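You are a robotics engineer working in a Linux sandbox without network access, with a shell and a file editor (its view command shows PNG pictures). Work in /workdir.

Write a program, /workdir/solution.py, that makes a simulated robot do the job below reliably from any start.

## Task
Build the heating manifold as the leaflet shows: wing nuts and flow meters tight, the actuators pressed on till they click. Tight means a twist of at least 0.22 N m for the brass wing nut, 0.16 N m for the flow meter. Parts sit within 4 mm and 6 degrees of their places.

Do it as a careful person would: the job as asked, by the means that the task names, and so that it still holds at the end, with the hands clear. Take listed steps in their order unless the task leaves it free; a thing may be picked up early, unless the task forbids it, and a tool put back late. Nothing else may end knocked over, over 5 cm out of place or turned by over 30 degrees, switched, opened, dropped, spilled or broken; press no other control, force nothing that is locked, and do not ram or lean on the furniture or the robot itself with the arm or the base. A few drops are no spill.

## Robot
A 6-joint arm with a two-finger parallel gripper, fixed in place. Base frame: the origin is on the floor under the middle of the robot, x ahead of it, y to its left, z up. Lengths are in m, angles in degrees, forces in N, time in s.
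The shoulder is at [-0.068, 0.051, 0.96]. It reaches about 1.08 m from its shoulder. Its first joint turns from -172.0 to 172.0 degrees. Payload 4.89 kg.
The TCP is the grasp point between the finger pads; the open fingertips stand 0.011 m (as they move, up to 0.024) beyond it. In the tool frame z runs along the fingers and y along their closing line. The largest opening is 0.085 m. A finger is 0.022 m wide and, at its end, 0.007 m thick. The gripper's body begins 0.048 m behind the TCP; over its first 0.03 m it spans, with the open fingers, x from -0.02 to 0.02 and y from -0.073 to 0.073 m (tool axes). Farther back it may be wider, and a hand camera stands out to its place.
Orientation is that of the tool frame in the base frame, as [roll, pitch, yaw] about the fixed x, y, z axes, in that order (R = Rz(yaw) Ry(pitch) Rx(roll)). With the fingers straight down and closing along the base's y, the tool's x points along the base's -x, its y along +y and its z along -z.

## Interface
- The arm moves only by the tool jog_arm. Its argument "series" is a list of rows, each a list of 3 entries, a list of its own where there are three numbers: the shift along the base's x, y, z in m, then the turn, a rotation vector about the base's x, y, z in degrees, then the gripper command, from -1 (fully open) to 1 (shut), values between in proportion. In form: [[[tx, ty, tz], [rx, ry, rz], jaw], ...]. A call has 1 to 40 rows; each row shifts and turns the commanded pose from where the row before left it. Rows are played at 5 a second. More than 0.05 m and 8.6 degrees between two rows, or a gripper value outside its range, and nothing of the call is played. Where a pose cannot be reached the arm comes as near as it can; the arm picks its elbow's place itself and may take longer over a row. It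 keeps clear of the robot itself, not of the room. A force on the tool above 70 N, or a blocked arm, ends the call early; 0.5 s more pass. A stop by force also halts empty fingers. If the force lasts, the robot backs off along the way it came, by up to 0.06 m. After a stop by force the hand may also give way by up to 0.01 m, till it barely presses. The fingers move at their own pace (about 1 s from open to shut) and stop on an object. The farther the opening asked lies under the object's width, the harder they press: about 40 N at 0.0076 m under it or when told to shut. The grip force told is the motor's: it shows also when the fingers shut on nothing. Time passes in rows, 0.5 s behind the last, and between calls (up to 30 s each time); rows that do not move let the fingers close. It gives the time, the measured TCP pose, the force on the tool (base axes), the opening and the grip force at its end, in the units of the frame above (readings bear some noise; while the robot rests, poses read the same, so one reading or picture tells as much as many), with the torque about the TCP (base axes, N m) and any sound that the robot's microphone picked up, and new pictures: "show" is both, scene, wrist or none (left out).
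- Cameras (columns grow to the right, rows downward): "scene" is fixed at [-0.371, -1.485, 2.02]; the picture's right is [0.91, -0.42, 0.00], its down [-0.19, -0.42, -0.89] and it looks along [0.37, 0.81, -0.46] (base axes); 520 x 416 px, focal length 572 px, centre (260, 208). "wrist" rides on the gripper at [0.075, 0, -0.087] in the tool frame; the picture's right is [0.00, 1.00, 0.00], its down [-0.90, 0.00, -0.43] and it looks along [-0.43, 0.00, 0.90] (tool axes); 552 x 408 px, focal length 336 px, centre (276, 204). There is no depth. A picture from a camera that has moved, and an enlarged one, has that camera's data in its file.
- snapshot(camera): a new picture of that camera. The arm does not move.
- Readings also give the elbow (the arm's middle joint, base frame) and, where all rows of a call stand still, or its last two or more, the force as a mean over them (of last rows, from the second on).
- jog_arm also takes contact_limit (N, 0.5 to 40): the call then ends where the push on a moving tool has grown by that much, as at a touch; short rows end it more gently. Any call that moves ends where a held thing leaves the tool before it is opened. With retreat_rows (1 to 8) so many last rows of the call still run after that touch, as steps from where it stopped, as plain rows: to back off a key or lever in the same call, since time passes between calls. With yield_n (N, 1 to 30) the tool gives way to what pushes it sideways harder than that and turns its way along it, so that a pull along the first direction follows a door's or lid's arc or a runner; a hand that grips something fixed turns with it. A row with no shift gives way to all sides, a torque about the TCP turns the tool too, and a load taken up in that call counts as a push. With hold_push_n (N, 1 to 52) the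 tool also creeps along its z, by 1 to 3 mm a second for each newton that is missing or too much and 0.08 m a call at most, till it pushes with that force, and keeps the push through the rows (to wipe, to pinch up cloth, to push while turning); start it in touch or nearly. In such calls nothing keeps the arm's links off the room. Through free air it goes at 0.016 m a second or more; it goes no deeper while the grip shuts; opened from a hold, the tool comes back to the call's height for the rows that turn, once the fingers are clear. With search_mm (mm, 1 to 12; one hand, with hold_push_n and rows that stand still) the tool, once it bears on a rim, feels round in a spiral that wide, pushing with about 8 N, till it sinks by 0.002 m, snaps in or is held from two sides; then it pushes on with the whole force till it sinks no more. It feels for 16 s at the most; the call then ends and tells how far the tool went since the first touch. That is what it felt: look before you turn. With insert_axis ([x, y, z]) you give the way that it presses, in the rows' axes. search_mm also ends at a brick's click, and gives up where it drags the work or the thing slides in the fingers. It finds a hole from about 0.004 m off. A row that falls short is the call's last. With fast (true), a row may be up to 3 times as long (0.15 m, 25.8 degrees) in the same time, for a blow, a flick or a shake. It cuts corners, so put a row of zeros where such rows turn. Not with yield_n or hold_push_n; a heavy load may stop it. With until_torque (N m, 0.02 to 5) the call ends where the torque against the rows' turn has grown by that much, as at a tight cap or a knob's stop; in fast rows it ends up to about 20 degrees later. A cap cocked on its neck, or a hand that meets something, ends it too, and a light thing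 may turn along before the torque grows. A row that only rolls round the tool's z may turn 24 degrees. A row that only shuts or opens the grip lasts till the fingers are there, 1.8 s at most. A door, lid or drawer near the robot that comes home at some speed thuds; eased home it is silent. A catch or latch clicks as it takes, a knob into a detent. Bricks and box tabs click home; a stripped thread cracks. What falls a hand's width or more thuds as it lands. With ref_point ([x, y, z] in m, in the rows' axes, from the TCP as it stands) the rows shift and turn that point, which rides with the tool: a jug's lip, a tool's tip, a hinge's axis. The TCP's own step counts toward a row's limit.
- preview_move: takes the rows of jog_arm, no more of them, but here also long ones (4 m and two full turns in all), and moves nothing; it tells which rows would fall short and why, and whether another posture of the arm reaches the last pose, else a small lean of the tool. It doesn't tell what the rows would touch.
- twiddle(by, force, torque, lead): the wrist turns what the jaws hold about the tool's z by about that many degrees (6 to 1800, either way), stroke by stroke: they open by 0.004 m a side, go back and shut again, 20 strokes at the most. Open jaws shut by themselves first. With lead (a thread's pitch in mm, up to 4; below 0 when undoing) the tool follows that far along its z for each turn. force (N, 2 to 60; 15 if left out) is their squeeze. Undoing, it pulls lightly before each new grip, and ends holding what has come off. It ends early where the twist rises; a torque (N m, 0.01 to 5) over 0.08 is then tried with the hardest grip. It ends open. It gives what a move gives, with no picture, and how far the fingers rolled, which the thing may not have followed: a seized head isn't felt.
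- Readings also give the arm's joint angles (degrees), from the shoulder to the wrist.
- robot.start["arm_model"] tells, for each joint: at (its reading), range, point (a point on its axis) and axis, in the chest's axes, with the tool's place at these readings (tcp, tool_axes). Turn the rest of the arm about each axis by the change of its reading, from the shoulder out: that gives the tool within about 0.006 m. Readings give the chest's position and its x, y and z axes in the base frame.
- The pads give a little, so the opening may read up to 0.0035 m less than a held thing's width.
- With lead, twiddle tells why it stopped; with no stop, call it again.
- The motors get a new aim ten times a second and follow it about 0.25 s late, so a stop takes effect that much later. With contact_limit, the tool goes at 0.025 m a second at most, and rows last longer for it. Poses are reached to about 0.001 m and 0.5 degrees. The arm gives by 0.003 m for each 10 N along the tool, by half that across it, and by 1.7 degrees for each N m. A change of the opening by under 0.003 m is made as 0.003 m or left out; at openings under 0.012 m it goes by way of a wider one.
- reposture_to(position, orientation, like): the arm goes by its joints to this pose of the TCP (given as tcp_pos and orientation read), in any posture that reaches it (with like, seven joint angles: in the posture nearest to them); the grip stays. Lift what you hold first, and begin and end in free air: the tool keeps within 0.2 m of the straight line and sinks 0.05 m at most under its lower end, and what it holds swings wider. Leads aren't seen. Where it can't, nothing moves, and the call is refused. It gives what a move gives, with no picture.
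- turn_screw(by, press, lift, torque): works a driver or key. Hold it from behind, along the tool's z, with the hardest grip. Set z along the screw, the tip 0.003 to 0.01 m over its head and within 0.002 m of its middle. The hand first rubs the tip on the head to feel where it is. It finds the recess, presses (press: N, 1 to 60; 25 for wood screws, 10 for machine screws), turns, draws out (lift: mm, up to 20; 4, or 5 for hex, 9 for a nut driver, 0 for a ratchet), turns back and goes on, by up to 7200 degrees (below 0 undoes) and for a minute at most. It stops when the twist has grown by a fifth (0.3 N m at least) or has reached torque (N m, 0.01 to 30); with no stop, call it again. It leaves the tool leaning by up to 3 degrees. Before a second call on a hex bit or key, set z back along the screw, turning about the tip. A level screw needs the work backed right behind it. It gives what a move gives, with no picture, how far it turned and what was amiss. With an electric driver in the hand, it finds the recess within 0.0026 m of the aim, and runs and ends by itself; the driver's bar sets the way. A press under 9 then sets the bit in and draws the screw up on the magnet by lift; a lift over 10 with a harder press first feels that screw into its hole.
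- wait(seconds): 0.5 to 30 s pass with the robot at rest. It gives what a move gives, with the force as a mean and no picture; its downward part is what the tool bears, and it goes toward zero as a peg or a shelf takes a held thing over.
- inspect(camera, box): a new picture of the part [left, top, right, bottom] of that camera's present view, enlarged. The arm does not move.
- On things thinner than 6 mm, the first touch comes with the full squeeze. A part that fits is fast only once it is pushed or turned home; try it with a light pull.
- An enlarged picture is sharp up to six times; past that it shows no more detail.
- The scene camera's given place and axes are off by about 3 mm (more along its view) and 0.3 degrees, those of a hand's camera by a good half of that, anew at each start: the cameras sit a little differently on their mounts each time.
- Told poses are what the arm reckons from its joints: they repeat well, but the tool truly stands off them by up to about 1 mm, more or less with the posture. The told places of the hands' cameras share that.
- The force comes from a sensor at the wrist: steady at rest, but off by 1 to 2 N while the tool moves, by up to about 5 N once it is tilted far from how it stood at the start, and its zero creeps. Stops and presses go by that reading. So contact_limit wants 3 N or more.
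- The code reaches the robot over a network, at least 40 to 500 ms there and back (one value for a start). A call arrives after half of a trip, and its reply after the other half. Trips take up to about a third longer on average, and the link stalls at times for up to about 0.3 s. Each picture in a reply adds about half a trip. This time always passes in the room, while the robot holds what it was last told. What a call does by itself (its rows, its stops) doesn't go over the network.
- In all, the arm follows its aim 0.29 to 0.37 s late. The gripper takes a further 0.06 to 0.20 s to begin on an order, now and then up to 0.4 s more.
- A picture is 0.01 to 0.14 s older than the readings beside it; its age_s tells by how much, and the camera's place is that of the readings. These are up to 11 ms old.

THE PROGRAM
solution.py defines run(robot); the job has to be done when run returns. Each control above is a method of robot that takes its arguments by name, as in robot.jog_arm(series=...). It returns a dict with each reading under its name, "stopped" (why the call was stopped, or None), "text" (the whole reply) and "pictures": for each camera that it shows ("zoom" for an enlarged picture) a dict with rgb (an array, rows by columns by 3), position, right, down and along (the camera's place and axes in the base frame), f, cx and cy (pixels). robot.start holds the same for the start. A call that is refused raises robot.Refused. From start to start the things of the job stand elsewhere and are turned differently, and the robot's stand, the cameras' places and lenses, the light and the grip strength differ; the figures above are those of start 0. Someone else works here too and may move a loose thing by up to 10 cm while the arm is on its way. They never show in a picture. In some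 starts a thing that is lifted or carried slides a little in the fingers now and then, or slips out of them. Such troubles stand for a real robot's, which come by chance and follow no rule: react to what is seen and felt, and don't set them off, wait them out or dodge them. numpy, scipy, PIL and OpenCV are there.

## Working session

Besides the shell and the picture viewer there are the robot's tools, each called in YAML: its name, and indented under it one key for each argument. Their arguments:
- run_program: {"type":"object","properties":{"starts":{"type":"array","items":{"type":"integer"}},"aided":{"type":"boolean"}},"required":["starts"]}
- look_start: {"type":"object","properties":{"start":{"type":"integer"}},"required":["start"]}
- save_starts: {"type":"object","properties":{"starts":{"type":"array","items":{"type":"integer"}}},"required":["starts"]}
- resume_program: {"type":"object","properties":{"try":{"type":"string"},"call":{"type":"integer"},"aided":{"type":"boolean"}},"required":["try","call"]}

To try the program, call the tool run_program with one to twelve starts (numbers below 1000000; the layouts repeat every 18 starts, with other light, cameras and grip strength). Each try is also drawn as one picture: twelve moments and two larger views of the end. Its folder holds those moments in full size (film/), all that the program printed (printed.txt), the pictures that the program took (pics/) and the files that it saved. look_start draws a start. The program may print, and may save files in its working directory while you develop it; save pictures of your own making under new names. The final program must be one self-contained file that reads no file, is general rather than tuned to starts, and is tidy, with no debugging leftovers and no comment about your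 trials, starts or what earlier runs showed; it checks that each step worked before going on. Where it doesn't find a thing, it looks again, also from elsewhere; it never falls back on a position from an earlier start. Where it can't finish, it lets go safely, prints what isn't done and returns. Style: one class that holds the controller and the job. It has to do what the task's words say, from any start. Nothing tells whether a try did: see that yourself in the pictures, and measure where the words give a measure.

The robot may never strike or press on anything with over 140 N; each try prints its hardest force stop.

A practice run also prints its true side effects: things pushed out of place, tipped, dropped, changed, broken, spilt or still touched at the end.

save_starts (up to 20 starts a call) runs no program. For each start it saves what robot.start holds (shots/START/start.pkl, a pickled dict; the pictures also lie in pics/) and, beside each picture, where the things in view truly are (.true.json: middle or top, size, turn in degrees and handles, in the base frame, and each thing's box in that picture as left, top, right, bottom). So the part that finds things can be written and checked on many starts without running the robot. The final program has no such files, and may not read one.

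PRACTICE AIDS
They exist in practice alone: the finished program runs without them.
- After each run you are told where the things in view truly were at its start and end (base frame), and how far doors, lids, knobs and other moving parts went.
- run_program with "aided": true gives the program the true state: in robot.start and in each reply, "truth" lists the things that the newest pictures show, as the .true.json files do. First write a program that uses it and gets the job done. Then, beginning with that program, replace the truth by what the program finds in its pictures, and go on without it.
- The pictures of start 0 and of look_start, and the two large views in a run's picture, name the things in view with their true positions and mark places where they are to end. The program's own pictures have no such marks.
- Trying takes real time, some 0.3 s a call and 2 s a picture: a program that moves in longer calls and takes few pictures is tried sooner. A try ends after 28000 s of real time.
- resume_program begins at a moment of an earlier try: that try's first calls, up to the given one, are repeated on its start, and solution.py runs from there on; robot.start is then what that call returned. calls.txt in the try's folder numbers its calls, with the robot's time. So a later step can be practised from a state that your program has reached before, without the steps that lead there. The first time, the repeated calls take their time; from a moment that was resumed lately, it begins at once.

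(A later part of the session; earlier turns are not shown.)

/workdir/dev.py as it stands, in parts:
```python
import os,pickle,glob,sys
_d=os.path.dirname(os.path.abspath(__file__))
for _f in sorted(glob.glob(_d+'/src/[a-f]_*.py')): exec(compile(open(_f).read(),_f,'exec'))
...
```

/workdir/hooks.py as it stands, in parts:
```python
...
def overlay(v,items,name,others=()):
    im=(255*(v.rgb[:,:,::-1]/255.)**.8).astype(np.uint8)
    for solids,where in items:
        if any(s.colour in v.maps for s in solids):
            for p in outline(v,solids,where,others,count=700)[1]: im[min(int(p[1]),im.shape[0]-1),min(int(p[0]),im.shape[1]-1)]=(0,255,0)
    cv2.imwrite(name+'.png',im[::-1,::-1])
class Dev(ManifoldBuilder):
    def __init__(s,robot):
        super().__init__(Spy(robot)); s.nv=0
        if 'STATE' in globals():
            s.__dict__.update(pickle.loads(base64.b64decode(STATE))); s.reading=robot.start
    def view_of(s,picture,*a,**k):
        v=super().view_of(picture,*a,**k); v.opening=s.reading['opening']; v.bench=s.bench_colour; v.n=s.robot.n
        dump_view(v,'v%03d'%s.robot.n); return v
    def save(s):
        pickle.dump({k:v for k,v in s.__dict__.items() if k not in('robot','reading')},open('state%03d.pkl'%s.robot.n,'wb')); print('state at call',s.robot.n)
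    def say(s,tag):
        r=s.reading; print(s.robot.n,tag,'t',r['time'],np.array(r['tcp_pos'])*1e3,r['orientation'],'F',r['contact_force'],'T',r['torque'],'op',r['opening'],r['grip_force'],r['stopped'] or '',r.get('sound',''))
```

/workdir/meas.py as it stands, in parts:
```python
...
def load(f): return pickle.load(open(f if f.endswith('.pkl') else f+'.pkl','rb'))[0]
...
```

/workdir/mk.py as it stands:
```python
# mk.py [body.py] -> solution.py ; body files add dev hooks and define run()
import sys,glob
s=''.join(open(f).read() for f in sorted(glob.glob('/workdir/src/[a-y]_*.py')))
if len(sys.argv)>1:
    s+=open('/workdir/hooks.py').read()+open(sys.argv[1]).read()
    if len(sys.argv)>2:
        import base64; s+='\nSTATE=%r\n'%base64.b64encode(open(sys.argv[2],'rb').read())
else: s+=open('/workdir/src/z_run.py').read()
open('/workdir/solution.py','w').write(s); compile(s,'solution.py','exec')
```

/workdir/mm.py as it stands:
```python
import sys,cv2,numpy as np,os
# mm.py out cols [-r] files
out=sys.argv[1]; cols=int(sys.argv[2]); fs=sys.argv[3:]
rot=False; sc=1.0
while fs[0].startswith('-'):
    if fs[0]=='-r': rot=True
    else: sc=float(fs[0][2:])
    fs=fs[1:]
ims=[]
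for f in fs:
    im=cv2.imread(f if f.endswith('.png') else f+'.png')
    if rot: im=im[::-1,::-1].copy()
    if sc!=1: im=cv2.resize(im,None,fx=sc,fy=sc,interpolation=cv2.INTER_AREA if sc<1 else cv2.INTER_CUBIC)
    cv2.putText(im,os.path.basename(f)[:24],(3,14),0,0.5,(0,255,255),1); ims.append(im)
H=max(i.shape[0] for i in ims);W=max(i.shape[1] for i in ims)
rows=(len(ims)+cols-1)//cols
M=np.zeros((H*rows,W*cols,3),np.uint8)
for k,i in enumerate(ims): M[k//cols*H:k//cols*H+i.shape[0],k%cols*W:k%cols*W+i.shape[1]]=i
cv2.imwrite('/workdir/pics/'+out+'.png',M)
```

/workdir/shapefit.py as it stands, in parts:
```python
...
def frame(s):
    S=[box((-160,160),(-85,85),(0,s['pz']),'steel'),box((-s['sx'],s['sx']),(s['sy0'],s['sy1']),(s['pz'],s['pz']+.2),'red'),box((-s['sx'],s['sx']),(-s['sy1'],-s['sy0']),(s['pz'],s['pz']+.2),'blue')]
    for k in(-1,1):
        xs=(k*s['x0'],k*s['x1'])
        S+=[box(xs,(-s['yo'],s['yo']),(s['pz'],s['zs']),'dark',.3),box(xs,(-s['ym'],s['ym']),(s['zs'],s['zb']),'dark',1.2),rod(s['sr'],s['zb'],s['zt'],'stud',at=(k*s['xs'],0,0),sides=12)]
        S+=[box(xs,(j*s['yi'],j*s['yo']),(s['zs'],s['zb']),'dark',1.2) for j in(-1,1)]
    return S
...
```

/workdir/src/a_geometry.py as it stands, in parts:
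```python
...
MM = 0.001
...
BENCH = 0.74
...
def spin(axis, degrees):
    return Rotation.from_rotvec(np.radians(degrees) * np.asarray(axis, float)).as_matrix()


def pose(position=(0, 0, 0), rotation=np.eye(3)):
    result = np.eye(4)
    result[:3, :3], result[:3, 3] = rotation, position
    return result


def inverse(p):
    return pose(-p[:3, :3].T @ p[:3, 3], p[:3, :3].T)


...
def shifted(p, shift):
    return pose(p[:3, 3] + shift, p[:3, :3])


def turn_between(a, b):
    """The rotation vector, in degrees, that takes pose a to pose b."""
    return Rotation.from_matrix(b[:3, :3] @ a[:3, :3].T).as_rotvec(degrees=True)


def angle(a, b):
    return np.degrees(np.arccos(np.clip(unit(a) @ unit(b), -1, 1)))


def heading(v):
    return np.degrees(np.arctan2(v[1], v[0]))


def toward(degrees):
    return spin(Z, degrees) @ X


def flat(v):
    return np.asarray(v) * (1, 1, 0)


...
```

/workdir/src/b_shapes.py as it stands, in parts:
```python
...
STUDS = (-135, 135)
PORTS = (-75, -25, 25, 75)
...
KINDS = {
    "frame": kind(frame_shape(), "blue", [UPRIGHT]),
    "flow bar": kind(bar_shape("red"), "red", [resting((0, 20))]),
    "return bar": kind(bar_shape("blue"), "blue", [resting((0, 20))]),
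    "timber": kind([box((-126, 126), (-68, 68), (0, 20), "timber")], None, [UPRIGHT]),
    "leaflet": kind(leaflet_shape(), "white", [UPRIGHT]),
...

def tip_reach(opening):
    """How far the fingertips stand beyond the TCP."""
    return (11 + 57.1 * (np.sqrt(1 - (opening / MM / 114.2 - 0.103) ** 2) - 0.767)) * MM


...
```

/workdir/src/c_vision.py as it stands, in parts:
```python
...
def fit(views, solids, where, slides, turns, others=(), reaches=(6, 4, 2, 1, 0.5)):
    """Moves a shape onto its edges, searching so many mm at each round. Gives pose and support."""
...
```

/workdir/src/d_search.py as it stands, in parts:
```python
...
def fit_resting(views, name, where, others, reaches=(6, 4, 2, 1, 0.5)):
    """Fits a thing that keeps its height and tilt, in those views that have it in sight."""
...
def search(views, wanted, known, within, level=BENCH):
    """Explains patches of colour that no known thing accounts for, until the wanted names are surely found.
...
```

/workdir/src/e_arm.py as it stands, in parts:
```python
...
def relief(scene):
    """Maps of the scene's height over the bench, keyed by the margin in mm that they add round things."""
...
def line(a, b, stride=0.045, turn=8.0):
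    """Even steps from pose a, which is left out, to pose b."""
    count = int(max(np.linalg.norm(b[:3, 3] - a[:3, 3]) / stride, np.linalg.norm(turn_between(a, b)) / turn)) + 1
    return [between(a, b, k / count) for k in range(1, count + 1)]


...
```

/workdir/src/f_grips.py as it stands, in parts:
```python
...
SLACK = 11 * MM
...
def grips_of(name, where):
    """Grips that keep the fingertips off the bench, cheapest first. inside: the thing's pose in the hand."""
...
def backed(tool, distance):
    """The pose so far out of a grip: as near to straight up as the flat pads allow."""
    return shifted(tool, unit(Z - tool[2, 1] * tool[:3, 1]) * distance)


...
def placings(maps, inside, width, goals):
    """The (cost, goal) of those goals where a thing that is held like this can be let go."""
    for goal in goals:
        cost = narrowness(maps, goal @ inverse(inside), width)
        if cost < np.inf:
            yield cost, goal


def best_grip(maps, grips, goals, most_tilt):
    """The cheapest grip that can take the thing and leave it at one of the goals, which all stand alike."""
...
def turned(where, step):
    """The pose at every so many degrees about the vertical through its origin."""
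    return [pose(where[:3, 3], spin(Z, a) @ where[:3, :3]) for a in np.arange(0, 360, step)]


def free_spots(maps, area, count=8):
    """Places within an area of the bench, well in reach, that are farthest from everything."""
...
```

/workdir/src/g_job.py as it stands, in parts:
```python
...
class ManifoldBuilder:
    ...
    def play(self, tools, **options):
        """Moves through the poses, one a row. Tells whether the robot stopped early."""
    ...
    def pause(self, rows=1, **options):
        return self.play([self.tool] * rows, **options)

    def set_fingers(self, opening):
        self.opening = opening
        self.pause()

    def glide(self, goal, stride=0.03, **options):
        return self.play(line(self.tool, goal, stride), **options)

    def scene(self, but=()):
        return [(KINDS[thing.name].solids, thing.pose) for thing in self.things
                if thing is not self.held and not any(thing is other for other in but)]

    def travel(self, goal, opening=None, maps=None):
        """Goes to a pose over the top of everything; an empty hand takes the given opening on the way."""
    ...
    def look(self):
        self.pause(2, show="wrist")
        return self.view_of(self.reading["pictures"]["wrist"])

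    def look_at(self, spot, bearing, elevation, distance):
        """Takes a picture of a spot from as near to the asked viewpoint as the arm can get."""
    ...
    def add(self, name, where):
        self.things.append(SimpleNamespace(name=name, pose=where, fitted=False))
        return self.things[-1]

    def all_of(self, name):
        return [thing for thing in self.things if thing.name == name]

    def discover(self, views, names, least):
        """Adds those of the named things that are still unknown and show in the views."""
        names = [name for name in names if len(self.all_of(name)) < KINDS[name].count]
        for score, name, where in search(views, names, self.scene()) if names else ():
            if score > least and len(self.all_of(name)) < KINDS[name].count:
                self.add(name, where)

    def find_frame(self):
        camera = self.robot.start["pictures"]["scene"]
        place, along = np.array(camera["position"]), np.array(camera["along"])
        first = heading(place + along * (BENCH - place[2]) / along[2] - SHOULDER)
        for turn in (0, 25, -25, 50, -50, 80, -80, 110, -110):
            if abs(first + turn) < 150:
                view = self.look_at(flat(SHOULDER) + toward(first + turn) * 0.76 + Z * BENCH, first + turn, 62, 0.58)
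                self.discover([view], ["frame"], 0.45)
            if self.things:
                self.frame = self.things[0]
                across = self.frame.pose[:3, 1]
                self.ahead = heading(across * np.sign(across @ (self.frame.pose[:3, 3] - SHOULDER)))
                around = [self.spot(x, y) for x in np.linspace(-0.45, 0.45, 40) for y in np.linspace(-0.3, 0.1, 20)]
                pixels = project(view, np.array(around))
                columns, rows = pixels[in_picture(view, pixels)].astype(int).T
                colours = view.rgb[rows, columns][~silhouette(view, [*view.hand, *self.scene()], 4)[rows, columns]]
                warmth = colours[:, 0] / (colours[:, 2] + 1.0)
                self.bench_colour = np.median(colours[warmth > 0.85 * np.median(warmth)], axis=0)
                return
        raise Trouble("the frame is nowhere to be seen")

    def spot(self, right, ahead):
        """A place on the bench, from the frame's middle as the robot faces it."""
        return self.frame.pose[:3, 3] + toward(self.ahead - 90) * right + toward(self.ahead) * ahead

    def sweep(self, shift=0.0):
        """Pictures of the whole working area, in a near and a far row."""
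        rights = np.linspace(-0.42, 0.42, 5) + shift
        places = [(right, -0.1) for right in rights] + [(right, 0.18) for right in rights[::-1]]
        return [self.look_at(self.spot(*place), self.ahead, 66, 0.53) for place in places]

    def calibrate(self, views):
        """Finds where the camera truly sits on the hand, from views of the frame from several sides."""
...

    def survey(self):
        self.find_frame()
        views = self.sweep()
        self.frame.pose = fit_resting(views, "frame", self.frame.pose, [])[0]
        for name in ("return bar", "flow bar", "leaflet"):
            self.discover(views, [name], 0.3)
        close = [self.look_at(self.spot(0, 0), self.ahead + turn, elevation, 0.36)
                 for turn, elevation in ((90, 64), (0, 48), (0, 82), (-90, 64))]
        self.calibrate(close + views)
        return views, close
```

```bash
cd /workdir; python3 - <<'EOF'
s=open('src/g_job.py').read()
i=s.index('    def discover(self'); j=s.index('    def find_frame')
s=s[:i]+'''    def missing(self, names):
        return [name for name in names for _ in range(KINDS[name].count - len(self.all_of(name)))]

    def on_bench(self, spot):
        if self.frame is None:
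            return np.hypot(*spot[:2]) < 1.3
        offset = spot - self.frame.pose[:3, 3]
        return abs(offset @ toward(self.ahead - 90)) < 0.7 and -0.36 < offset @ toward(self.ahead) < 0.5

    def discover(self, views, names, least):
        """Adds those of the named things that are still unknown and show in the views."""
        if self.missing(names):
            for score, name, where in search(views, self.missing(names), self.scene(), self.on_bench):
                if score > least and self.missing([name]):
                    self.add(name, where)

'''+s[j:]
i=s.index('    def survey(self')
s=s[:i]+'''    def survey(self):
        self.find_frame()
        views = self.sweep()
        self.frame.pose = fit_resting(views, "frame", self.frame.pose, [])[0]
        for name in ("return bar", "flow bar", "leaflet"):
            self.discover(views, [name], 0.3)
        close = [self.look_at(self.spot(0, 0), self.ahead + turn, elevation, 0.36)
                 for turn, elevation in ((90, 64), (0, 48), (0, 82), (-90, 64))]
        self.calibrate(close + views)
        bars = self.all_of("return bar") + self.all_of("flow bar")
        for bar in bars:
            bar.pose = fit_resting(views, bar.name, bar.pose, self.scene([bar]))[0]
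        self.add("timber", pose(flat(bars[0].pose[:3, 3] + bars[1].pose[:3, 3]) / 2 + Z * BENCH, bars[0].pose[:3, :3]))
        for names in (["carton"], ["holder"], ["actuator"], ["ring"], ["meter", "nut"], ["clamp"]):
            self.discover(views, names, 0.4)
        self.area = ConvexHull([thing.pose[:2, 3] for thing in self.things if thing.name != "carton"]).equations

    # handling

    def settle_at(self, goal, tolerance=0.5 * MM):
        """Closes in on a nearby pose, by the readings."""
        for _ in range(4):
            if (np.linalg.norm(goal[:3, 3] - self.tool[:3, 3]) < tolerance
                    and np.linalg.norm(turn_between(self.tool, goal)) < 0.4):
                break
            self.play(line(self.tool, goal) + [goal])

    def grasp(self, thing, grip):
        """Closes in on a thing from over it, pinches it and lifts it."""
        self.travel(backed(grip.tool, 60 * MM), grip.width + SLACK)
        where, support = fit_resting([self.look()], thing.name, thing.pose, self.scene([thing]))
        tool = where @ inverse(thing.pose) @ grip.tool
        thing.pose = where
        self.settle_at(backed(tool, 25 * MM))
        stopped = self.glide(tool, contact_limit=6)
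        self.set_fingers(0.0)
        self.held, self.inside = thing, grip.inside
        return support, stopped

    def fit_held(self, view):
        where = view.tool @ self.inside
        x, y, z = view.tool[:3, :3].T
        where, support = fit([view], KINDS[self.held.name].solids, where, (3 * x, 0.3 * y, 3 * z), (x, 6 * y, z),
                             self.scene(), (4, 2, 1, 0.5))
        self.inside = inverse(view.tool) @ where
        return support
'''
open('src/g_job.py','w').write(s)
s=open('src/b_shapes.py').read()
s=s.replace('''

def tip_reach''','''
SEATS = {
    "flow bar": ("frame", [(0, 45, 34)]),
    "return bar": ("frame", [(0, -45, 34)]),
    "clamp": ("frame", [(x, 0, 60) for x in STUDS]),
    "nut": ("frame", [(x, 0, 80) for x in STUDS]),
    "meter": ("flow bar", [(x, 0, 36.25) for x in PORTS]),
    "ring": ("flow bar", [(x, 0, 59.55) for x in PORTS]),
    "actuator": ("return bar", [(x, 0, 36) for x in PORTS]),
}


def tip_reach''')
open('src/b_shapes.py','w').write(s)
EOF
cat >> hooks.py <<'EOF'
    def seat(s,name,k=0):
        p,L=SEATS[name]; return s.all_of(p)[0].pose@pose(np.array(L[k])*MM)
    def rel(s,tag,ref):
        w=inverse(ref)@s.tool@s.inside; print('   ',tag,'held rel',w[:3,3]*1e3,Rotation.from_matrix(w[:3,:3]).as_rotvec(degrees=True))
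    def ov(s,v,things):
        overlay(v,[(KINDS[t.name].solids,v.tool@s.inside if t is s.held else t.pose) for t in things],'o%03d'%v.n,[(KINDS[s.held.name].solids,v.tool@s.inside)] if s.held else [])
EOF
cat > body.py <<'EOF'
def run(robot):
    b=Dev(robot); b.survey(); b.save()
    print([t.name for t in b.things])
    for name in ('flow bar','return bar'):
        th=b.all_of(name)[0]; S=b.seat(name); maps=relief(b.scene([th]))
        g=best_grip(maps,grips_of(name,th.pose),[S],5)
        b.say('before'); print(b.grasp(th,g)); b.say('closed')
        b.glide(backed(b.tool,10*MM)); b.pause(3); b.say('lift10')
        b.glide(backed(b.tool,50*MM)); v=b.look(); b.say('lift60'); i0=b.inside; print(b.fit_held(v),(b.inside-i0)[:3,3]*1e3,turn_between(i0,b.inside)); b.ov(v,[th])
        b.travel(shifted(S,Z*65*MM)@inverse(b.inside)); v=b.look(); b.say('above'); i0=b.inside; print(b.fit_held(v),(b.inside-i0)[:3,3]*1e3,turn_between(i0,b.inside)); b.ov(v,[th,b.frame])
        b.settle_at(shifted(S,Z*23*MM)@inverse(b.inside)); b.say('low'); b.rel('low',S)
        b.save()
        b.glide(shifted(S,-Z*4*MM)@inverse(b.inside),contact_limit=8); b.say('down'); b.rel('down',S)
        b.pause(3); b.say('still'); b.rel('down',S)
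        v=b.look(); b.ov(v,[th,b.frame])
        b.set_fingers(g.width+SLACK); b.say('open'); th.pose=S; b.held=None
        b.glide(backed(b.tool,60*MM)); b.say('up')
        vs=[b.look_at(b.spot(0,0),b.ahead+t,64,.36) for t in(0,)]
        w,sup=fit(vs,KINDS[name].solids,S,(3*X,3*Y,3*Z),(2*X,2*Y,2*Z),b.scene([th])); print('placed',sup,(inverse(S)@w)[:3,3]*1e3,turn_between(S,w)); th.pose=w; b.ov(vs[0],[th,b.frame])
        b.save()
EOF
python3 mk.py body.py
```

```text
(no output)
```

run_program:
  starts: [0]

```text
start 0: the program ran to its end; ended at 159 s after 71 calls; force stops 0; side effects: none; picture: runs/010_start0/film.png
truly, at the start (base frame, m): manifold frame middle [0.552, 0.66, 0.785], turned -51.0 degrees; flow bar middle [0.401, 0.459, 0.78], turned -46.0 degrees; return bar middle [0.457, 0.514, 0.78], turned -46.0 degrees; bar clamp middle [0.593, 0.342, 0.75], turned 133.0 degrees; bar clamp middle [0.644, 0.246, 0.75], turned -145.0 degrees; lock ring middle [0.424, 0.863, 0.747], turned 125.0 degrees; lock ring middle [0.215, 0.605, 0.747], turned 64.0 degrees; lock ring middle [0.256, 0.643, 0.747], turned -46.0 degrees; brass wing nut middle [0.712, 0.296, 0.748], turned 146.0 degrees; flow meter middle [0.284, 0.737, 0.752], turned -113.0 degrees; valve actuator middle [0.703, 0.443, 0.761], turned -110.0 degrees; flow meter middle [0.188, 0.711, 0.752], turned 168.0 degrees; valve actuator middle [0.77, 0.334, 0.761], turned 71.0 degrees; valve actuator middle [0.861, 0.29, 0.761], turned 128.0 degrees; valve actuator middle [0.886, 0.453, 0.761], turned 37.0 degrees; timber rest middle [0.44, 0.474, 0.75], turned -46.0 degrees
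truly, at the end (base frame, m): manifold frame middle [0.552, 0.66, 0.785], turned -51.0 degrees; flow bar middle [0.576, 0.701, 0.794], turned -51.0 degrees; return bar middle [0.505, 0.646, 0.794], turned -51.0 degrees; bar clamp middle [0.593, 0.342, 0.75], turned 133.0 degrees; bar clamp middle [0.644, 0.246, 0.75], turned -145.0 degrees; lock ring middle [0.424, 0.863, 0.747], turned 125.0 degrees; lock ring middle [0.215, 0.605, 0.747], turned 64.0 degrees; lock ring middle [0.256, 0.643, 0.747], turned -46.0 degrees; brass wing nut middle [0.712, 0.296, 0.748], turned 146.0 degrees; flow meter middle [0.284, 0.737, 0.752], turned -113.0 degrees; valve actuator middle [0.703, 0.443, 0.761], turned -110.0 degrees; valve actuator middle [0.77, 0.334, 0.761], turned 71.0 degrees; flow meter middle [0.492, 0.947, 0.752], turned 60.0 degrees; valve actuator middle [0.861, 0.29, 0.761], turned 128.0 degrees; valve actuator middle [0.886, 0.453, 0.761], turned 37.0 degrees; timber rest middle [0.44, 0.474, 0.75], turned -46.0 degrees
.7 [579.1 697.1 802.7] [179.9, 0.6, -51.0] F [-0.3, 0.1, -4.5] T [-0.09, -0.18, 0.01] op 0.036 39.7 stopped in row 1: the force on the tool changed by as much as was asked; the commanded pose now lies on the row's line, as far along as the tool got 
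    down held rel [-0.13  0.02 -0.4 ] [-0.06 -0.28  0.05]
46 still t 112.2 [579.2 697.1 802.9] [179.9, 0.6, -51.0] F [-0.5, -0.3, -5.7] T [-0.06, -0.17, 0.01] op 0.036 39.9  
    down held rel [-0.07  0.1  -0.2 ] [-0.06 -0.28  0.05]
48 open t 115.2 [579.3 697.  803. ] [179.7, 1.1, -51.0] F [-0.3, -0.9, 0.0] T [0.13, -0.06, 0.01] op 0.0475 0.1  
49 up t 116.8 [579.3 696.9 862.4] [179.7, 1.1, -51.0] F [-0.3, -0.4, -0.2] T [0.05, -0.06, 0.01] op 0.0475 0.1  
placed 0.7610062893081762 [ 0.39  0.65 -1.51] [-0.03  0.43  0.19]
state at call 51
51 before t 122.1 [487.8 608.3 977.6] [-179.8, 0.5, -141.2] F [0.1, -0.7, -0.2] T [0.1, 0.02, 0.0] op 0.0475 0.1  
(0.6267613085846018, False)
56 closed t 132.9 [460.  509.5 789. ] [179.7, 0.1, -46.1] F [-0.1, -0.4, 0.5] T [0.16, 0.09, 0.15] op 0.036 39.5  
58 lift10 t 135.5 [460.1 509.4 799. ] [179.7, 0.0, -46.1] F [-0.3, -0.8, -6.6] T [0.11, -0.04, -0.01] op 0.036 40.4  
60 lift60 t 138.1 [460.4 509.  849.3] [179.7, 0.0, -46.1] F [0.3, -0.4, -6.4] T [0.05, 0.04, 0.0] op 0.036 39.6  
0.4594119765779428 [ 1.07  0.04 -0.18] [0.33 0.57 0.  ]
62 above t 142.6 [508.5 642.3 868.3] [179.8, 0.5, -50.8] F [-0.4, -0.5, -6.4] T [0.07, -0.07, 0.0] op 0.036 39.8  
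0.47497493450573264 [ 0.45 -0.   -0.24] [-0.01  0.36  0.04]
64 low t 145.5 [508.2 641.5 826.1] [179.6, 1.0, -51.3] F [-0.3, -0.7, -6.7] T [0.1, -0.05, 0.01] op 0.036 39.3  
    low held rel [ 0.07 -0.33 23.19] [-0.08  0.07 -0.24]
state at call 64
65 down t 147.7 [508.2 641.9 803.1] [179.9, 0.5, -50.9] F [0.3, -0.4, -5.4] T [0.03, -0.05, 0.01] op 0.036 39.4 stopped in row 1: the force on the tool changed by as much as was asked; the commanded pose now lies on the row's line, as far along as the tool got 
    down held rel [0.01 0.17 0.3 ] [ 0.22 -0.43  0.15]
66 still t 149.3 [508.3 642.  803.4] [179.7, 0.6, -50.9] F [0.1, -0.6, -5.1] T [-0.05, -0.14, 0.01] op 0.036 40.1  
    down held rel [-0.05  0.21  0.58] [ 0.02 -0.33  0.15]
68 open t 152.3 [508.7 642.  803. ] [179.8, 1.0, -50.9] F [-0.2, -0.2, -0.2] T [0.04, -0.02, 0.01] op 0.0475 0.0  
69 up t 153.8 [508.3 641.8 863. ] [179.9, 1.0, -50.9] F [0.1, -0.6, -0.8] T [0.09, 0.01, 0.0] op 0.0475 0.1  
placed 0.8441543742456022 [-1.34  0.38 -0.81] [ 0.46 -0.23  0.29]
state at call 71
```

```bash
cd /workdir
head -16 runs/010_start0/printed.txt | cut -c1-200; python3 mm.py a 4 -s0.7 runs/010_start0/o0*.png
```

```text
state at call 30
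['frame', 'return bar', 'flow bar', 'leaflet', 'timber', 'carton', 'holder', 'actuator', 'actuator', 'actuator', 'actuator', 'ring', 'ring', 'ring', 'ring', 'nut', 'meter', 'meter', 'meter', 'nut', 'm
30 before t 64.0 [499.9 722.2 977.7] [179.9, 0.5, 128.9] F [-0.1, -0.4, -0.2] T [0.06, -0.02, 0.01] op 0.0852 0.1  
(0.6438799762951971, False)
37 closed t 95.8 [403.6 455.3 789. ] [-179.9, 0.3, -45.9] F [0.3, 0.4, 0.0] T [0.07, 0.03, 0.08] op 0.036 39.8  
39 lift10 t 98.4 [403.2 455.6 798.6] [-179.9, 0.3, -45.9] F [-0.5, -0.1, -6.9] T [0.03, -0.09, 0.0] op 0.036 39.6  
41 lift60 t 101.2 [403.1 455.7 849.1] [179.8, 0.1, -45.9] F [-0.2, 0.0, -6.2] T [0.0, -0.02, 0.0] op 0.036 39.8  
0.4513938677604912 [-0.19  0.04  0.17] [ 0.31  0.61 -0.41]
43 above t 106.7 [580.3 696.9 867.6] [179.9, 0.4, -51.4] F [-0.2, -0.5, -6.3] T [0.06, -0.03, 0.03] op 0.036 39.8  
0.46961067511965726 [ 0.05 -0.04 -0.3 ] [-0.27  0.26  0.46]
44 low t 108.1 [578.9 697.  826.1] [179.9, 0.9, -51.0] F [-0.1, -0.8, -7.0] T [0.11, -0.03, 0.02] op 0.036 39.9  
    low held rel [-0.33 -0.2  22.94] [-0.06  0.02  0.05]
state at call 44
45 down t 110.7 [579.1 697.1 802.7] [179.9, 0.6, -51.0] F [-0.3, 0.1, -4.5] T [-0.09, -0.18, 0.01] op 0.036 39.7 stopped in row 1: the force on the tool changed by as much as was asked; the commanded 
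    down held rel [-0.13  0.02 -0.4 ] [-0.06 -0.28  0.05]
46 still t 112.2 [579.2 697.1 802.9] [179.9, 0.6, -51.0] F [-0.5, -0.3, -5.7] T [-0.06, -0.17, 0.01] op 0.036 39.9  
```

View /workdir/pics/a.png

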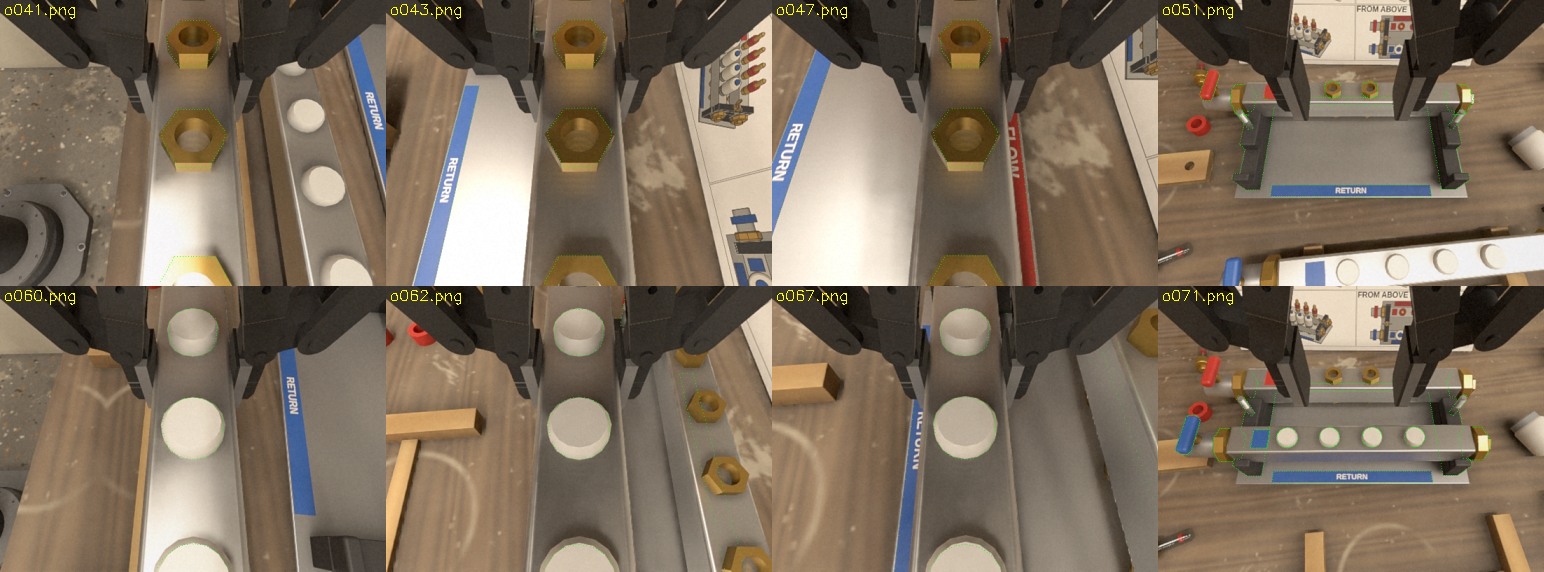

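```bash
cd /workdir; python3 - <<'EOF'
s=open('hooks.py').read()
s=s.replace("""print(s.robot.n,tag,'t',r['time'],np.array(r['tcp_pos'])*1e3,r['orientation'],'F',r['contact_force'],'T',r['torque'],'op',r['opening'],r['grip_force'],r['stopped'] or '',r.get('sound',''))""",
"""print(s.robot.n,tag,np.array(r['tcp_pos'])*1e3,r['orientation'],'F',r['contact_force'],'T',r['torque'],'op',r['opening'],r['grip_force'],(r['stopped'] or '')[:70],*[l for l in r['text'].split('\\n') if 'sound' in l or 'heard' in l])""")
s=s.replace("s.reading=robot.start\n","s.reading=robot.start; s.robot.n=s.__dict__.get('calls',0)\n")
s=s.replace("    def save(s):\n","    def save(s):\n        s.calls=s.robot.n\n")
s+='''    def held_look(s,*more):
        v=s.look(); i0=s.inside; sup=s.fit_held(v); print('    inhand %.2f'%sup,(s.inside-i0)[:3,3]*1e3,turn_between(i0,s.inside)); s.ov(v,[s.held,*more])
    def leave(s,where,width):
        s.set_fingers(width+SLACK); s.held.pose=where; s.held=None; s.glide(backed(s.tool,50*MM))
'''
open('hooks.py','w').write(s)
import pickle
exec(open('dev.py').read().replace("os.path.abspath(__file__)","'/workdir/x'"))
S=pickle.load(open('runs/010_start0/state071.pkl','rb')); S['calls']=71; pickle.dump(S,open('runs/010_start0/state071.pkl','wb'))
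EOF
cat > body.py <<'EOF'
def run(robot):
    b=Dev(robot)
    for name in ('flow bar','return bar'):
        th=b.all_of(name)[0]; S=b.seat(name); th.pose=fit_resting([b.look()],name,S,b.scene([th]))[0]; print(name,(inverse(S)@th.pose)[:3,3]*1e3)
    for k,th in enumerate(b.all_of('clamp')):
        name='clamp'; S=b.seat(name,k); maps=relief(b.scene([th])); goals=turned(S,180)
        g=best_grip(maps,grips_of(name,th.pose),goals,35); S=next(placings(maps,g.inside,g.width,goals))[1]
        print(b.grasp(th,g),g.inside[:3,3]*1e3); b.say('closed')
        b.glide(backed(b.tool,50*MM))
        b.travel(shifted(S,Z*45*MM)@inverse(b.inside)); b.held_look(b.frame)
        b.settle_at(shifted(S,Z*22*MM)@inverse(b.inside)); b.rel('low',S)
        b.glide(shifted(S,-Z*4*MM)@inverse(b.inside),contact_limit=6); b.say('down'); b.rel('down',S)
        b.held_look(b.frame); b.leave(S,g.width)
    b.save()
    th=b.all_of('nut')[0]; name='nut'; maps=relief(b.scene([th])); goals=[p for s in free_spots(maps,b.area) for p in turned(pose(s),30)]
    g=best_grip(maps,grips_of(name,th.pose),goals,65); S=next(placings(maps,g.inside,g.width,goals))[1]
    print(b.grasp(th,g),g.inside[:3,3]*1e3,angle(g.tool[:3,2],-Z)); b.say('closed')
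    b.glide(backed(b.tool,50*MM)); b.held_look()
    b.travel(shifted(S,Z*30*MM)@inverse(b.inside)); b.held_look()
    b.settle_at(shifted(S,Z*5*MM)@inverse(b.inside))
    b.glide(shifted(S,-Z*3*MM)@inverse(b.inside),contact_limit=4); b.say('down'); b.rel('down',S)
    b.leave(S,g.width)
    S=b.seat(name,0); maps=relief(b.scene([th])); goals=turned(S,15)
    g=best_grip(maps,grips_of(name,th.pose),goals,3); S=next(placings(maps,g.inside,g.width,goals))[1]
    print(b.grasp(th,g),g.inside[:3,3]*1e3,angle(g.tool[:3,2],-Z)); b.say('closed')
    b.glide(backed(b.tool,50*MM))
    b.travel(shifted(S,Z*30*MM)@inverse(b.inside)); b.held_look(b.frame)
    b.settle_at(shifted(S,Z*12*MM)@inverse(b.inside)); b.rel('low',S)
    b.S=S; b.save()
    b.glide(shifted(S,-Z*3*MM)@inverse(b.inside),contact_limit=4); b.say('down'); b.rel('down',S); b.held_look(b.frame); b.save()
EOF
python3 mk.py body.py runs/010_start0/state071.pkl; tail -3 runs/010_start0/calls.txt | cut -c1-200
```

```text
69 153.8 s jog_arm
70 157.8 s jog_arm
71 159.1 s jog_arm
```

resume_program:
  try: "010_start0"
  call: 71

```text
start 0: the program ran to its end; ended at 290 s after 66 calls; force stops 0; side effects: mf nut0 is still touched; picture: runs/011_start0/film.png
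truly, at the start (base frame, m): manifold frame middle [0.552, 0.66, 0.785], turned -51.0 degrees; flow bar middle [0.401, 0.459, 0.78], turned -46.0 degrees; return bar middle [0.457, 0.514, 0.78], turned -46.0 degrees; bar clamp middle [0.593, 0.342, 0.75], turned 133.0 degrees; bar clamp middle [0.644, 0.246, 0.75], turned -145.0 degrees; lock ring middle [0.424, 0.863, 0.747], turned 125.0 degrees; lock ring middle [0.215, 0.605, 0.747], turned 64.0 degrees; lock ring middle [0.256, 0.643, 0.747], turned -46.0 degrees; brass wing nut middle [0.712, 0.296, 0.748], turned 146.0 degrees; flow meter middle [0.284, 0.737, 0.752], turned -113.0 degrees; valve actuator middle [0.703, 0.443, 0.761], turned -110.0 degrees; flow meter middle [0.188, 0.711, 0.752], turned 168.0 degrees; valve actuator middle [0.77, 0.334, 0.761], turned 71.0 degrees; valve actuator middle [0.861, 0.29, 0.761], turned 128.0 degrees; valve actuator middle [0.886, 0.453, 0.761], turned 37.0 degrees; timber rest middle [0.44, 0.474, 0.75], turned -46.0 degrees
truly, at the end (base frame, m): manifold frame middle [0.552, 0.66, 0.785], turned -51.0 degrees; flow bar middle [0.576, 0.701, 0.794], turned -51.0 degrees; return bar middle [0.505, 0.646, 0.794], turned -51.0 degrees; bar clamp middle [0.636, 0.554, 0.809], turned -51.0 degrees; bar clamp middle [0.466, 0.765, 0.809], turned 129.0 degrees; lock ring middle [0.424, 0.863, 0.747], turned 125.0 degrees; lock ring middle [0.215, 0.605, 0.747], turned 64.0 degrees; lock ring middle [0.256, 0.643, 0.747], turned -46.0 degrees; brass wing nut middle [0.465, 0.764, 0.841], turned -52.0 degrees; brass wing nut middle [0.712, 0.296, 0.748], turned 146.0 degrees; flow meter middle [0.284, 0.737, 0.752], turned -113.0 degrees; valve actuator middle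 [0.703, 0.443, 0.761], turned -110.0 degrees; valve actuator middle [0.77, 0.334, 0.761], turned 71.0 degrees; flow meter middle [0.492, 0.947, 0.752], turned 60.0 degrees; valve actuator middle [0.861, 0.29, 0.761], turned 128.0 degrees; valve actuator middle [0.886, 0.453, 0.761], turned 37.0 degrees
flow bar [ 0.9  -0.18  0.  ]
return bar [-1.08 -0.24  0.  ]
(0.7642704595074203, False) [ 0.    0.   31.18]
78 closed [644.2 245.8 771.3] [-179.8, -0.1, -54.8] F [-0.9, -0.8, 2.3] T [0.24, 0.05, 0.07] op 0.0199 40.0 
    inhand 0.56 [-0.21 -0.02 -1.3 ] [ 0.12  1.94 -0.06]
    low held rel [-0.55 -0.16 22.25] [ 0.26  0.27 -0.03]
86 down [465.2 763.7 831.8] [179.9, 1.5, -141.2] F [-0.1, -0.6, 0.7] T [0.0, 0.08, 0.01] op 0.0199 39.9 stopped in row 1: the force on the tool changed by as much as was aske
    down held rel [-0.08 -0.78  1.83] [-0.44 -0.03 -0.04]
    inhand 0.37 [-0.33  0.12 -1.02] [0.34 1.62 0.25]
(0.569620253164557, False) [ 0.    0.   31.18]
97 closed [594.2 341.6 771. ] [179.8, 0.4, 43.3] F [-0.3, -0.2, 0.4] T [0.03, -0.02, 0.03] op 0.0199 39.3 
    inhand 0.59 [-1.17  0.08 -0.46] [0.33 1.24 0.2 ]
    low held rel [ 0.4  -0.17 22.02] [ 0.26 -0.03 -0.1 ]
104 down [634.6 553.2 830.8] [179.7, 1.4, -141.0] F [-0.1, -0.3, 0.7] T [0.05, 0.01, 0.01] op 0.0199 39.6 stopped in row 1: the force on the tool changed by as much as was aske
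    down held rel [-0.1  -0.2   0.02] [ 0.16 -0.03 -0.1 ]
    inhand 0.44 [ 0.1  -0.05 -3.16] [-0.26  0.68 -0.29]
state at call 107
(0.5839241879141849, False) [ 6.02  0.   29.76] 45.0
115 closed [738.4 119.7 764.8] [179.9, -45.2, 173.4] F [-0.9, -2.1, -0.7] T [0.24, 0.01, -0.26] op 0.0389 40.2 
    inhand 0.49 [ 0.35 -0.02  1.29] [ 0.08  2.08 -0.12]
    inhand 0.59 [-0.08 -0.08  0.44] [-0.35  1.6   0.49]
124 down [573.2 305.5 764.9] [-179.3, 48.5, -179.2] F [1.7, -0.1, 1.9] T [0.04, 0.27, 0.1] op 0.0389 40.0 stopped in row 1: the force on the tool changed by as much as was aske
    down held rel [ 0.28  0.38 -0.67] [0.18 0.01 0.23]
(0.6916666666666667, False) [ 0.    0.   28.74] 0.0
131 closed [591.  305.3 769.6] [-180.0, 0.0, 0.4] F [-0.1, -0.9, 0.2] T [0.16, -0.02, 0.01] op 0.0384 39.8 
    inhand 0.57 [-2.24  0.09  3.83] [ 0.41 -1.98 -0.62]
    low held rel [-0.04  0.27 12.27] [ 0.08 -0.2  -0.28]
state at call 135
136 down [465.8 764.1 858.5] [179.8, -1.9, -142.0] F [-0.1, -0.3, 0.8] T [0.06, -0.03, 0.02] op 0.0384 39.5 stopped in row 1: the force on the tool changed by as much as was aske
    down held rel [-0.17  0.11  5.77] [ 0.08 -0.2  -0.28]
    inhand 0.61 [-0.17  0.05  0.14] [ 0.18 -0.84 -0.45]
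state at call 137
```

```bash
cd /workdir; python3 mm.py a 3 -s0.9 runs/011_start0/o*.png; cat runs/011_start0/calls.txt | tail -2
```

```text
136 288.0 s jog_arm
137 289.4 s jog_arm
```

View /workdir/pics/a.png

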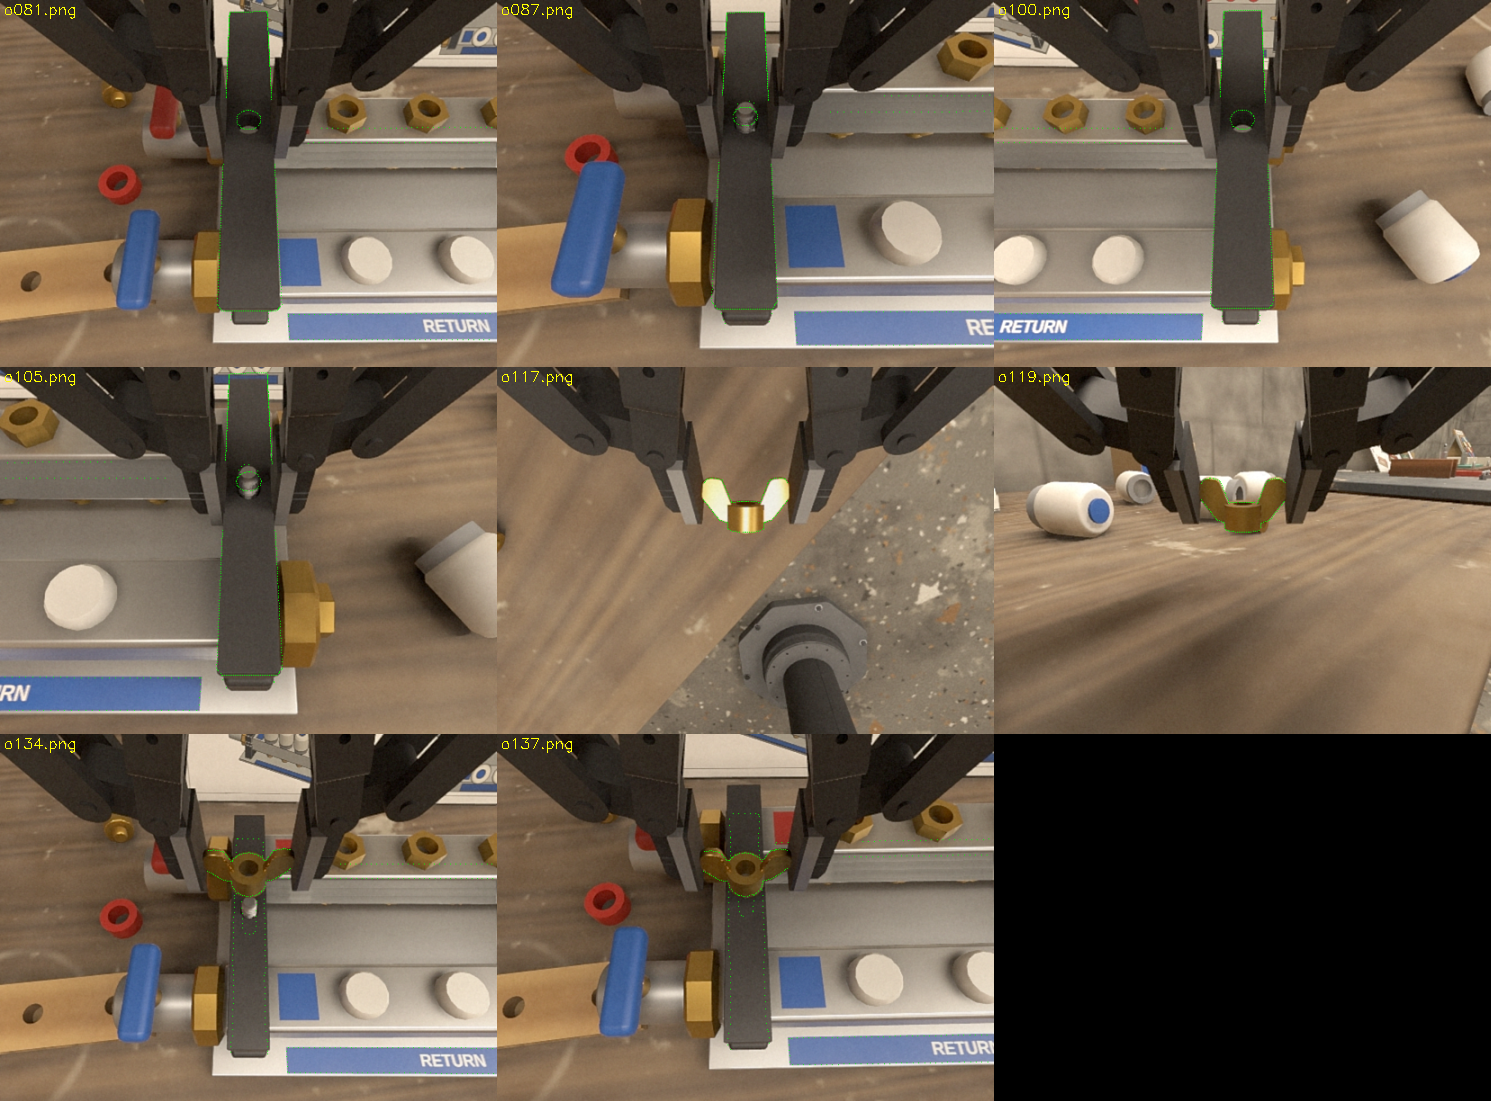

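```bash
cd /workdir; for s in 0 2 5 8 9; do head -1 runs/009_start$s/printed.txt | cut -c1-110; done; cat >> hooks.py <<'EOF'
    def roll(s,deg,down=0.,step=20,**o):
        n=int(np.ceil(abs(deg)/step)); T=s.tool
        return s.play([pose(T[:3,3]-Z*down*k/n,spin(-Z,deg*k/n)@T[:3,:3]) for k in range(1,n+1)],**o)
    def txt(s):
        print('     ',' | '.join(l for l in s.reading['text'].split('\n') if not l.startswith(('chest','elbow','time','tcp_pos','orientation','contact_force','torque','opening','grip_force','joint')))[:400])
EOF
cat > body.py <<'EOF'
def run(robot):
    b=Dev(robot); print(b.reading['joint angles'])
    T=b.tool; b.glide(pose(T[:3,3]+Z*1*MM,spin(Z,heading(T[:3,0]))@np.diag([1,-1,-1]))); b.say('up')
    b.pause(3,hold_push_n=10,search_mm=4); b.say('search'); b.txt()
    b.pause(2); b.say('still')
    for k in range(3):
        b.roll(60,hold_push_n=6,until_torque=.25); b.say('turn'); b.txt()
    b.glide(shifted(b.tool,Z*4*MM),contact_limit=5); b.say('pull'); b.txt(); print(b.reading['joint angles'])
    b.held_look(b.frame); b.save()
EOF
python3 mk.py body.py runs/011_start0/state137.pkl
```

```text
bench [104.  81.  58.] mount [ 0.69 -0.09 -3.71] [-0.09 -0.04  0.06] frame [551.47 659.7  740.23] -51.09494084
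bench [121.  95.  71.] mount [ 0.3  -1.15  0.63] [-0.15  0.11  0.03] frame [564.84 610.43 740.23] -45.17266428
bench [79. 66. 48.] mount [-2.37  0.3   1.44] [-0.11  0.22  0.19] frame [ 631.8  -228.52  740.42] -85.26284127
bench [97. 80. 61.] mount [-1.52 -1.3   0.03] [0.07 0.09 0.03] frame [576.76 576.27 740.33] -45.01967962412281
bench [108.   83.5  61. ] mount [-1.37 -1.65 -1.95] [-0.05  0.01  0.12] frame [520.48 589.17 740.1 ] -48.93067
```

resume_program:
  try: "011_start0"
  call: 137

```text
start 0: the program ran to its end; ended at 305 s after 8 calls; force stops 0; side effects: mf nut0 is still touched; picture: runs/012_start0/film.png
truly, at the start (base frame, m): manifold frame middle [0.552, 0.66, 0.785], turned -51.0 degrees; flow bar middle [0.401, 0.459, 0.78], turned -46.0 degrees; return bar middle [0.457, 0.514, 0.78], turned -46.0 degrees; bar clamp middle [0.593, 0.342, 0.75], turned 133.0 degrees; bar clamp middle [0.644, 0.246, 0.75], turned -145.0 degrees; lock ring middle [0.424, 0.863, 0.747], turned 125.0 degrees; lock ring middle [0.215, 0.605, 0.747], turned 64.0 degrees; lock ring middle [0.256, 0.643, 0.747], turned -46.0 degrees; brass wing nut middle [0.712, 0.296, 0.748], turned 146.0 degrees; flow meter middle [0.284, 0.737, 0.752], turned -113.0 degrees; valve actuator middle [0.703, 0.443, 0.761], turned -110.0 degrees; flow meter middle [0.188, 0.711, 0.752], turned 168.0 degrees; valve actuator middle [0.77, 0.334, 0.761], turned 71.0 degrees; valve actuator middle [0.861, 0.29, 0.761], turned 128.0 degrees; valve actuator middle [0.886, 0.453, 0.761], turned 37.0 degrees; timber rest middle [0.44, 0.474, 0.75], turned -46.0 degrees
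truly, at the end (base frame, m): manifold frame middle [0.551, 0.66, 0.785], turned -51.0 degrees; flow bar middle [0.576, 0.701, 0.794], turned -51.0 degrees; return bar middle [0.505, 0.646, 0.794], turned -51.0 degrees; bar clamp middle [0.636, 0.554, 0.809], turned -51.0 degrees; bar clamp middle [0.466, 0.765, 0.809], turned 129.0 degrees; lock ring middle [0.424, 0.863, 0.747], turned 125.0 degrees; lock ring middle [0.215, 0.605, 0.747], turned 64.0 degrees; lock ring middle [0.256, 0.643, 0.747], turned -46.0 degrees; brass wing nut middle [0.466, 0.765, 0.837], turned 148.0 degrees; brass wing nut middle [0.712, 0.296, 0.748], turned 146.0 degrees; flow meter middle [0.284, 0.737, 0.752], turned -113.0 degrees; valve actuator middle [0.703, 0.443, 0.761], turned -110.0 degrees; flow meter middle [0.188, 0.711, 0.752], turned 168.0 degrees; valve actuator middle [0.77, 0.334, 0.761], turned 71.0 degrees; valve actuator middle [0.861, 0.29, 0.761], turned 128.0 degrees; valve actuator middle [0.886, 0.453, 0.761], turned 37.0 degrees
[52.9, 61.6, 0.0, 36.9, 96.8, 89.3, 14.9]
138 up [466.1 763.2 859.4] [179.7, 0.0, -142.0] F [0.1, -0.8, 0.0] T [0.13, 0.0, 0.0] op 0.0384 39.5 
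139 search [466.5 764.7 855.6] [179.9, -0.1, -142.0] F [-0.7, -1.7, 1.4] T [0.12, 0.06, 0.02] op 0.0384 39.6 stopped in row 3: it sank and bears again, or is held from two sides; 
      mean force: [-0.29, -1.25, 7.88] | the tool went since the first touch: [0.0001, 0.0015, -0.0024] | stopped in row 3: it sank and bears again, or is held from two sides; the commanded pose is now the measured one
140 still [466.5 764.7 855.6] [179.9, -0.1, -142.0] F [0.1, -1.2, 0.6] T [0.15, 0.06, 0.02] op 0.0384 39.0 
141 turn [466.4 764.7 855.3] [179.8, 0.0, 157.8] F [-0.6, -1.0, 5.2] T [0.04, 0.0, 0.03] op 0.0384 39.1 
      
142 turn [466.5 764.8 855.1] [179.8, 0.0, 98.1] F [-0.4, -0.4, 5.3] T [-0.04, 0.06, 0.03] op 0.0384 38.9 
      
143 turn [466.5 764.9 855.2] [179.8, -0.1, 57.9] F [-0.8, -0.7, 5.5] T [0.0, 0.03, 0.04] op 0.0384 39.4 
      out of reach, approached as far as the arm can: row 3 (row 3: joint 6 at its end (1 is at the shoulder); short by 0.0 m and 20.0 degrees)
144 pull [466.5 764.9 855.2] [179.8, -0.1, 58.0] F [-0.8, -0.2, 0.0] T [0.07, -0.09, -0.03] op 0.0384 39.3 
      
[53.2, 60.5, 0.0, 40.0, 100.7, 90.2, 175.2]
    inhand 0.58 [ 0.36 -0.16 -0.  ] [-0.86  1.91  0.72]
state at call 145
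```

```bash
cd /workdir; cat > body.py <<'EOF'
def run(robot):
    b=Dev(robot)
    b.set_fingers(48*MM); b.say('open'); print(b.reading['joint angles'])
    b.roll(-180); b.pause(); b.say('back'); print(b.reading['joint angles'])
    b.look()
    b.set_fingers(0.); b.say('shut')
    for k in range(2):
        b.reading=b.robot.twiddle(by=720,force=15,torque=.3,lead=1.25); b.say('tw'); b.txt(); print(b.reading['time'],b.reading['joint angles'])
        b.opening=b.reading['opening']; b.look()
EOF
python3 mk.py body.py runs/012_start0/state145.pkl
```

```text
(no output)
```

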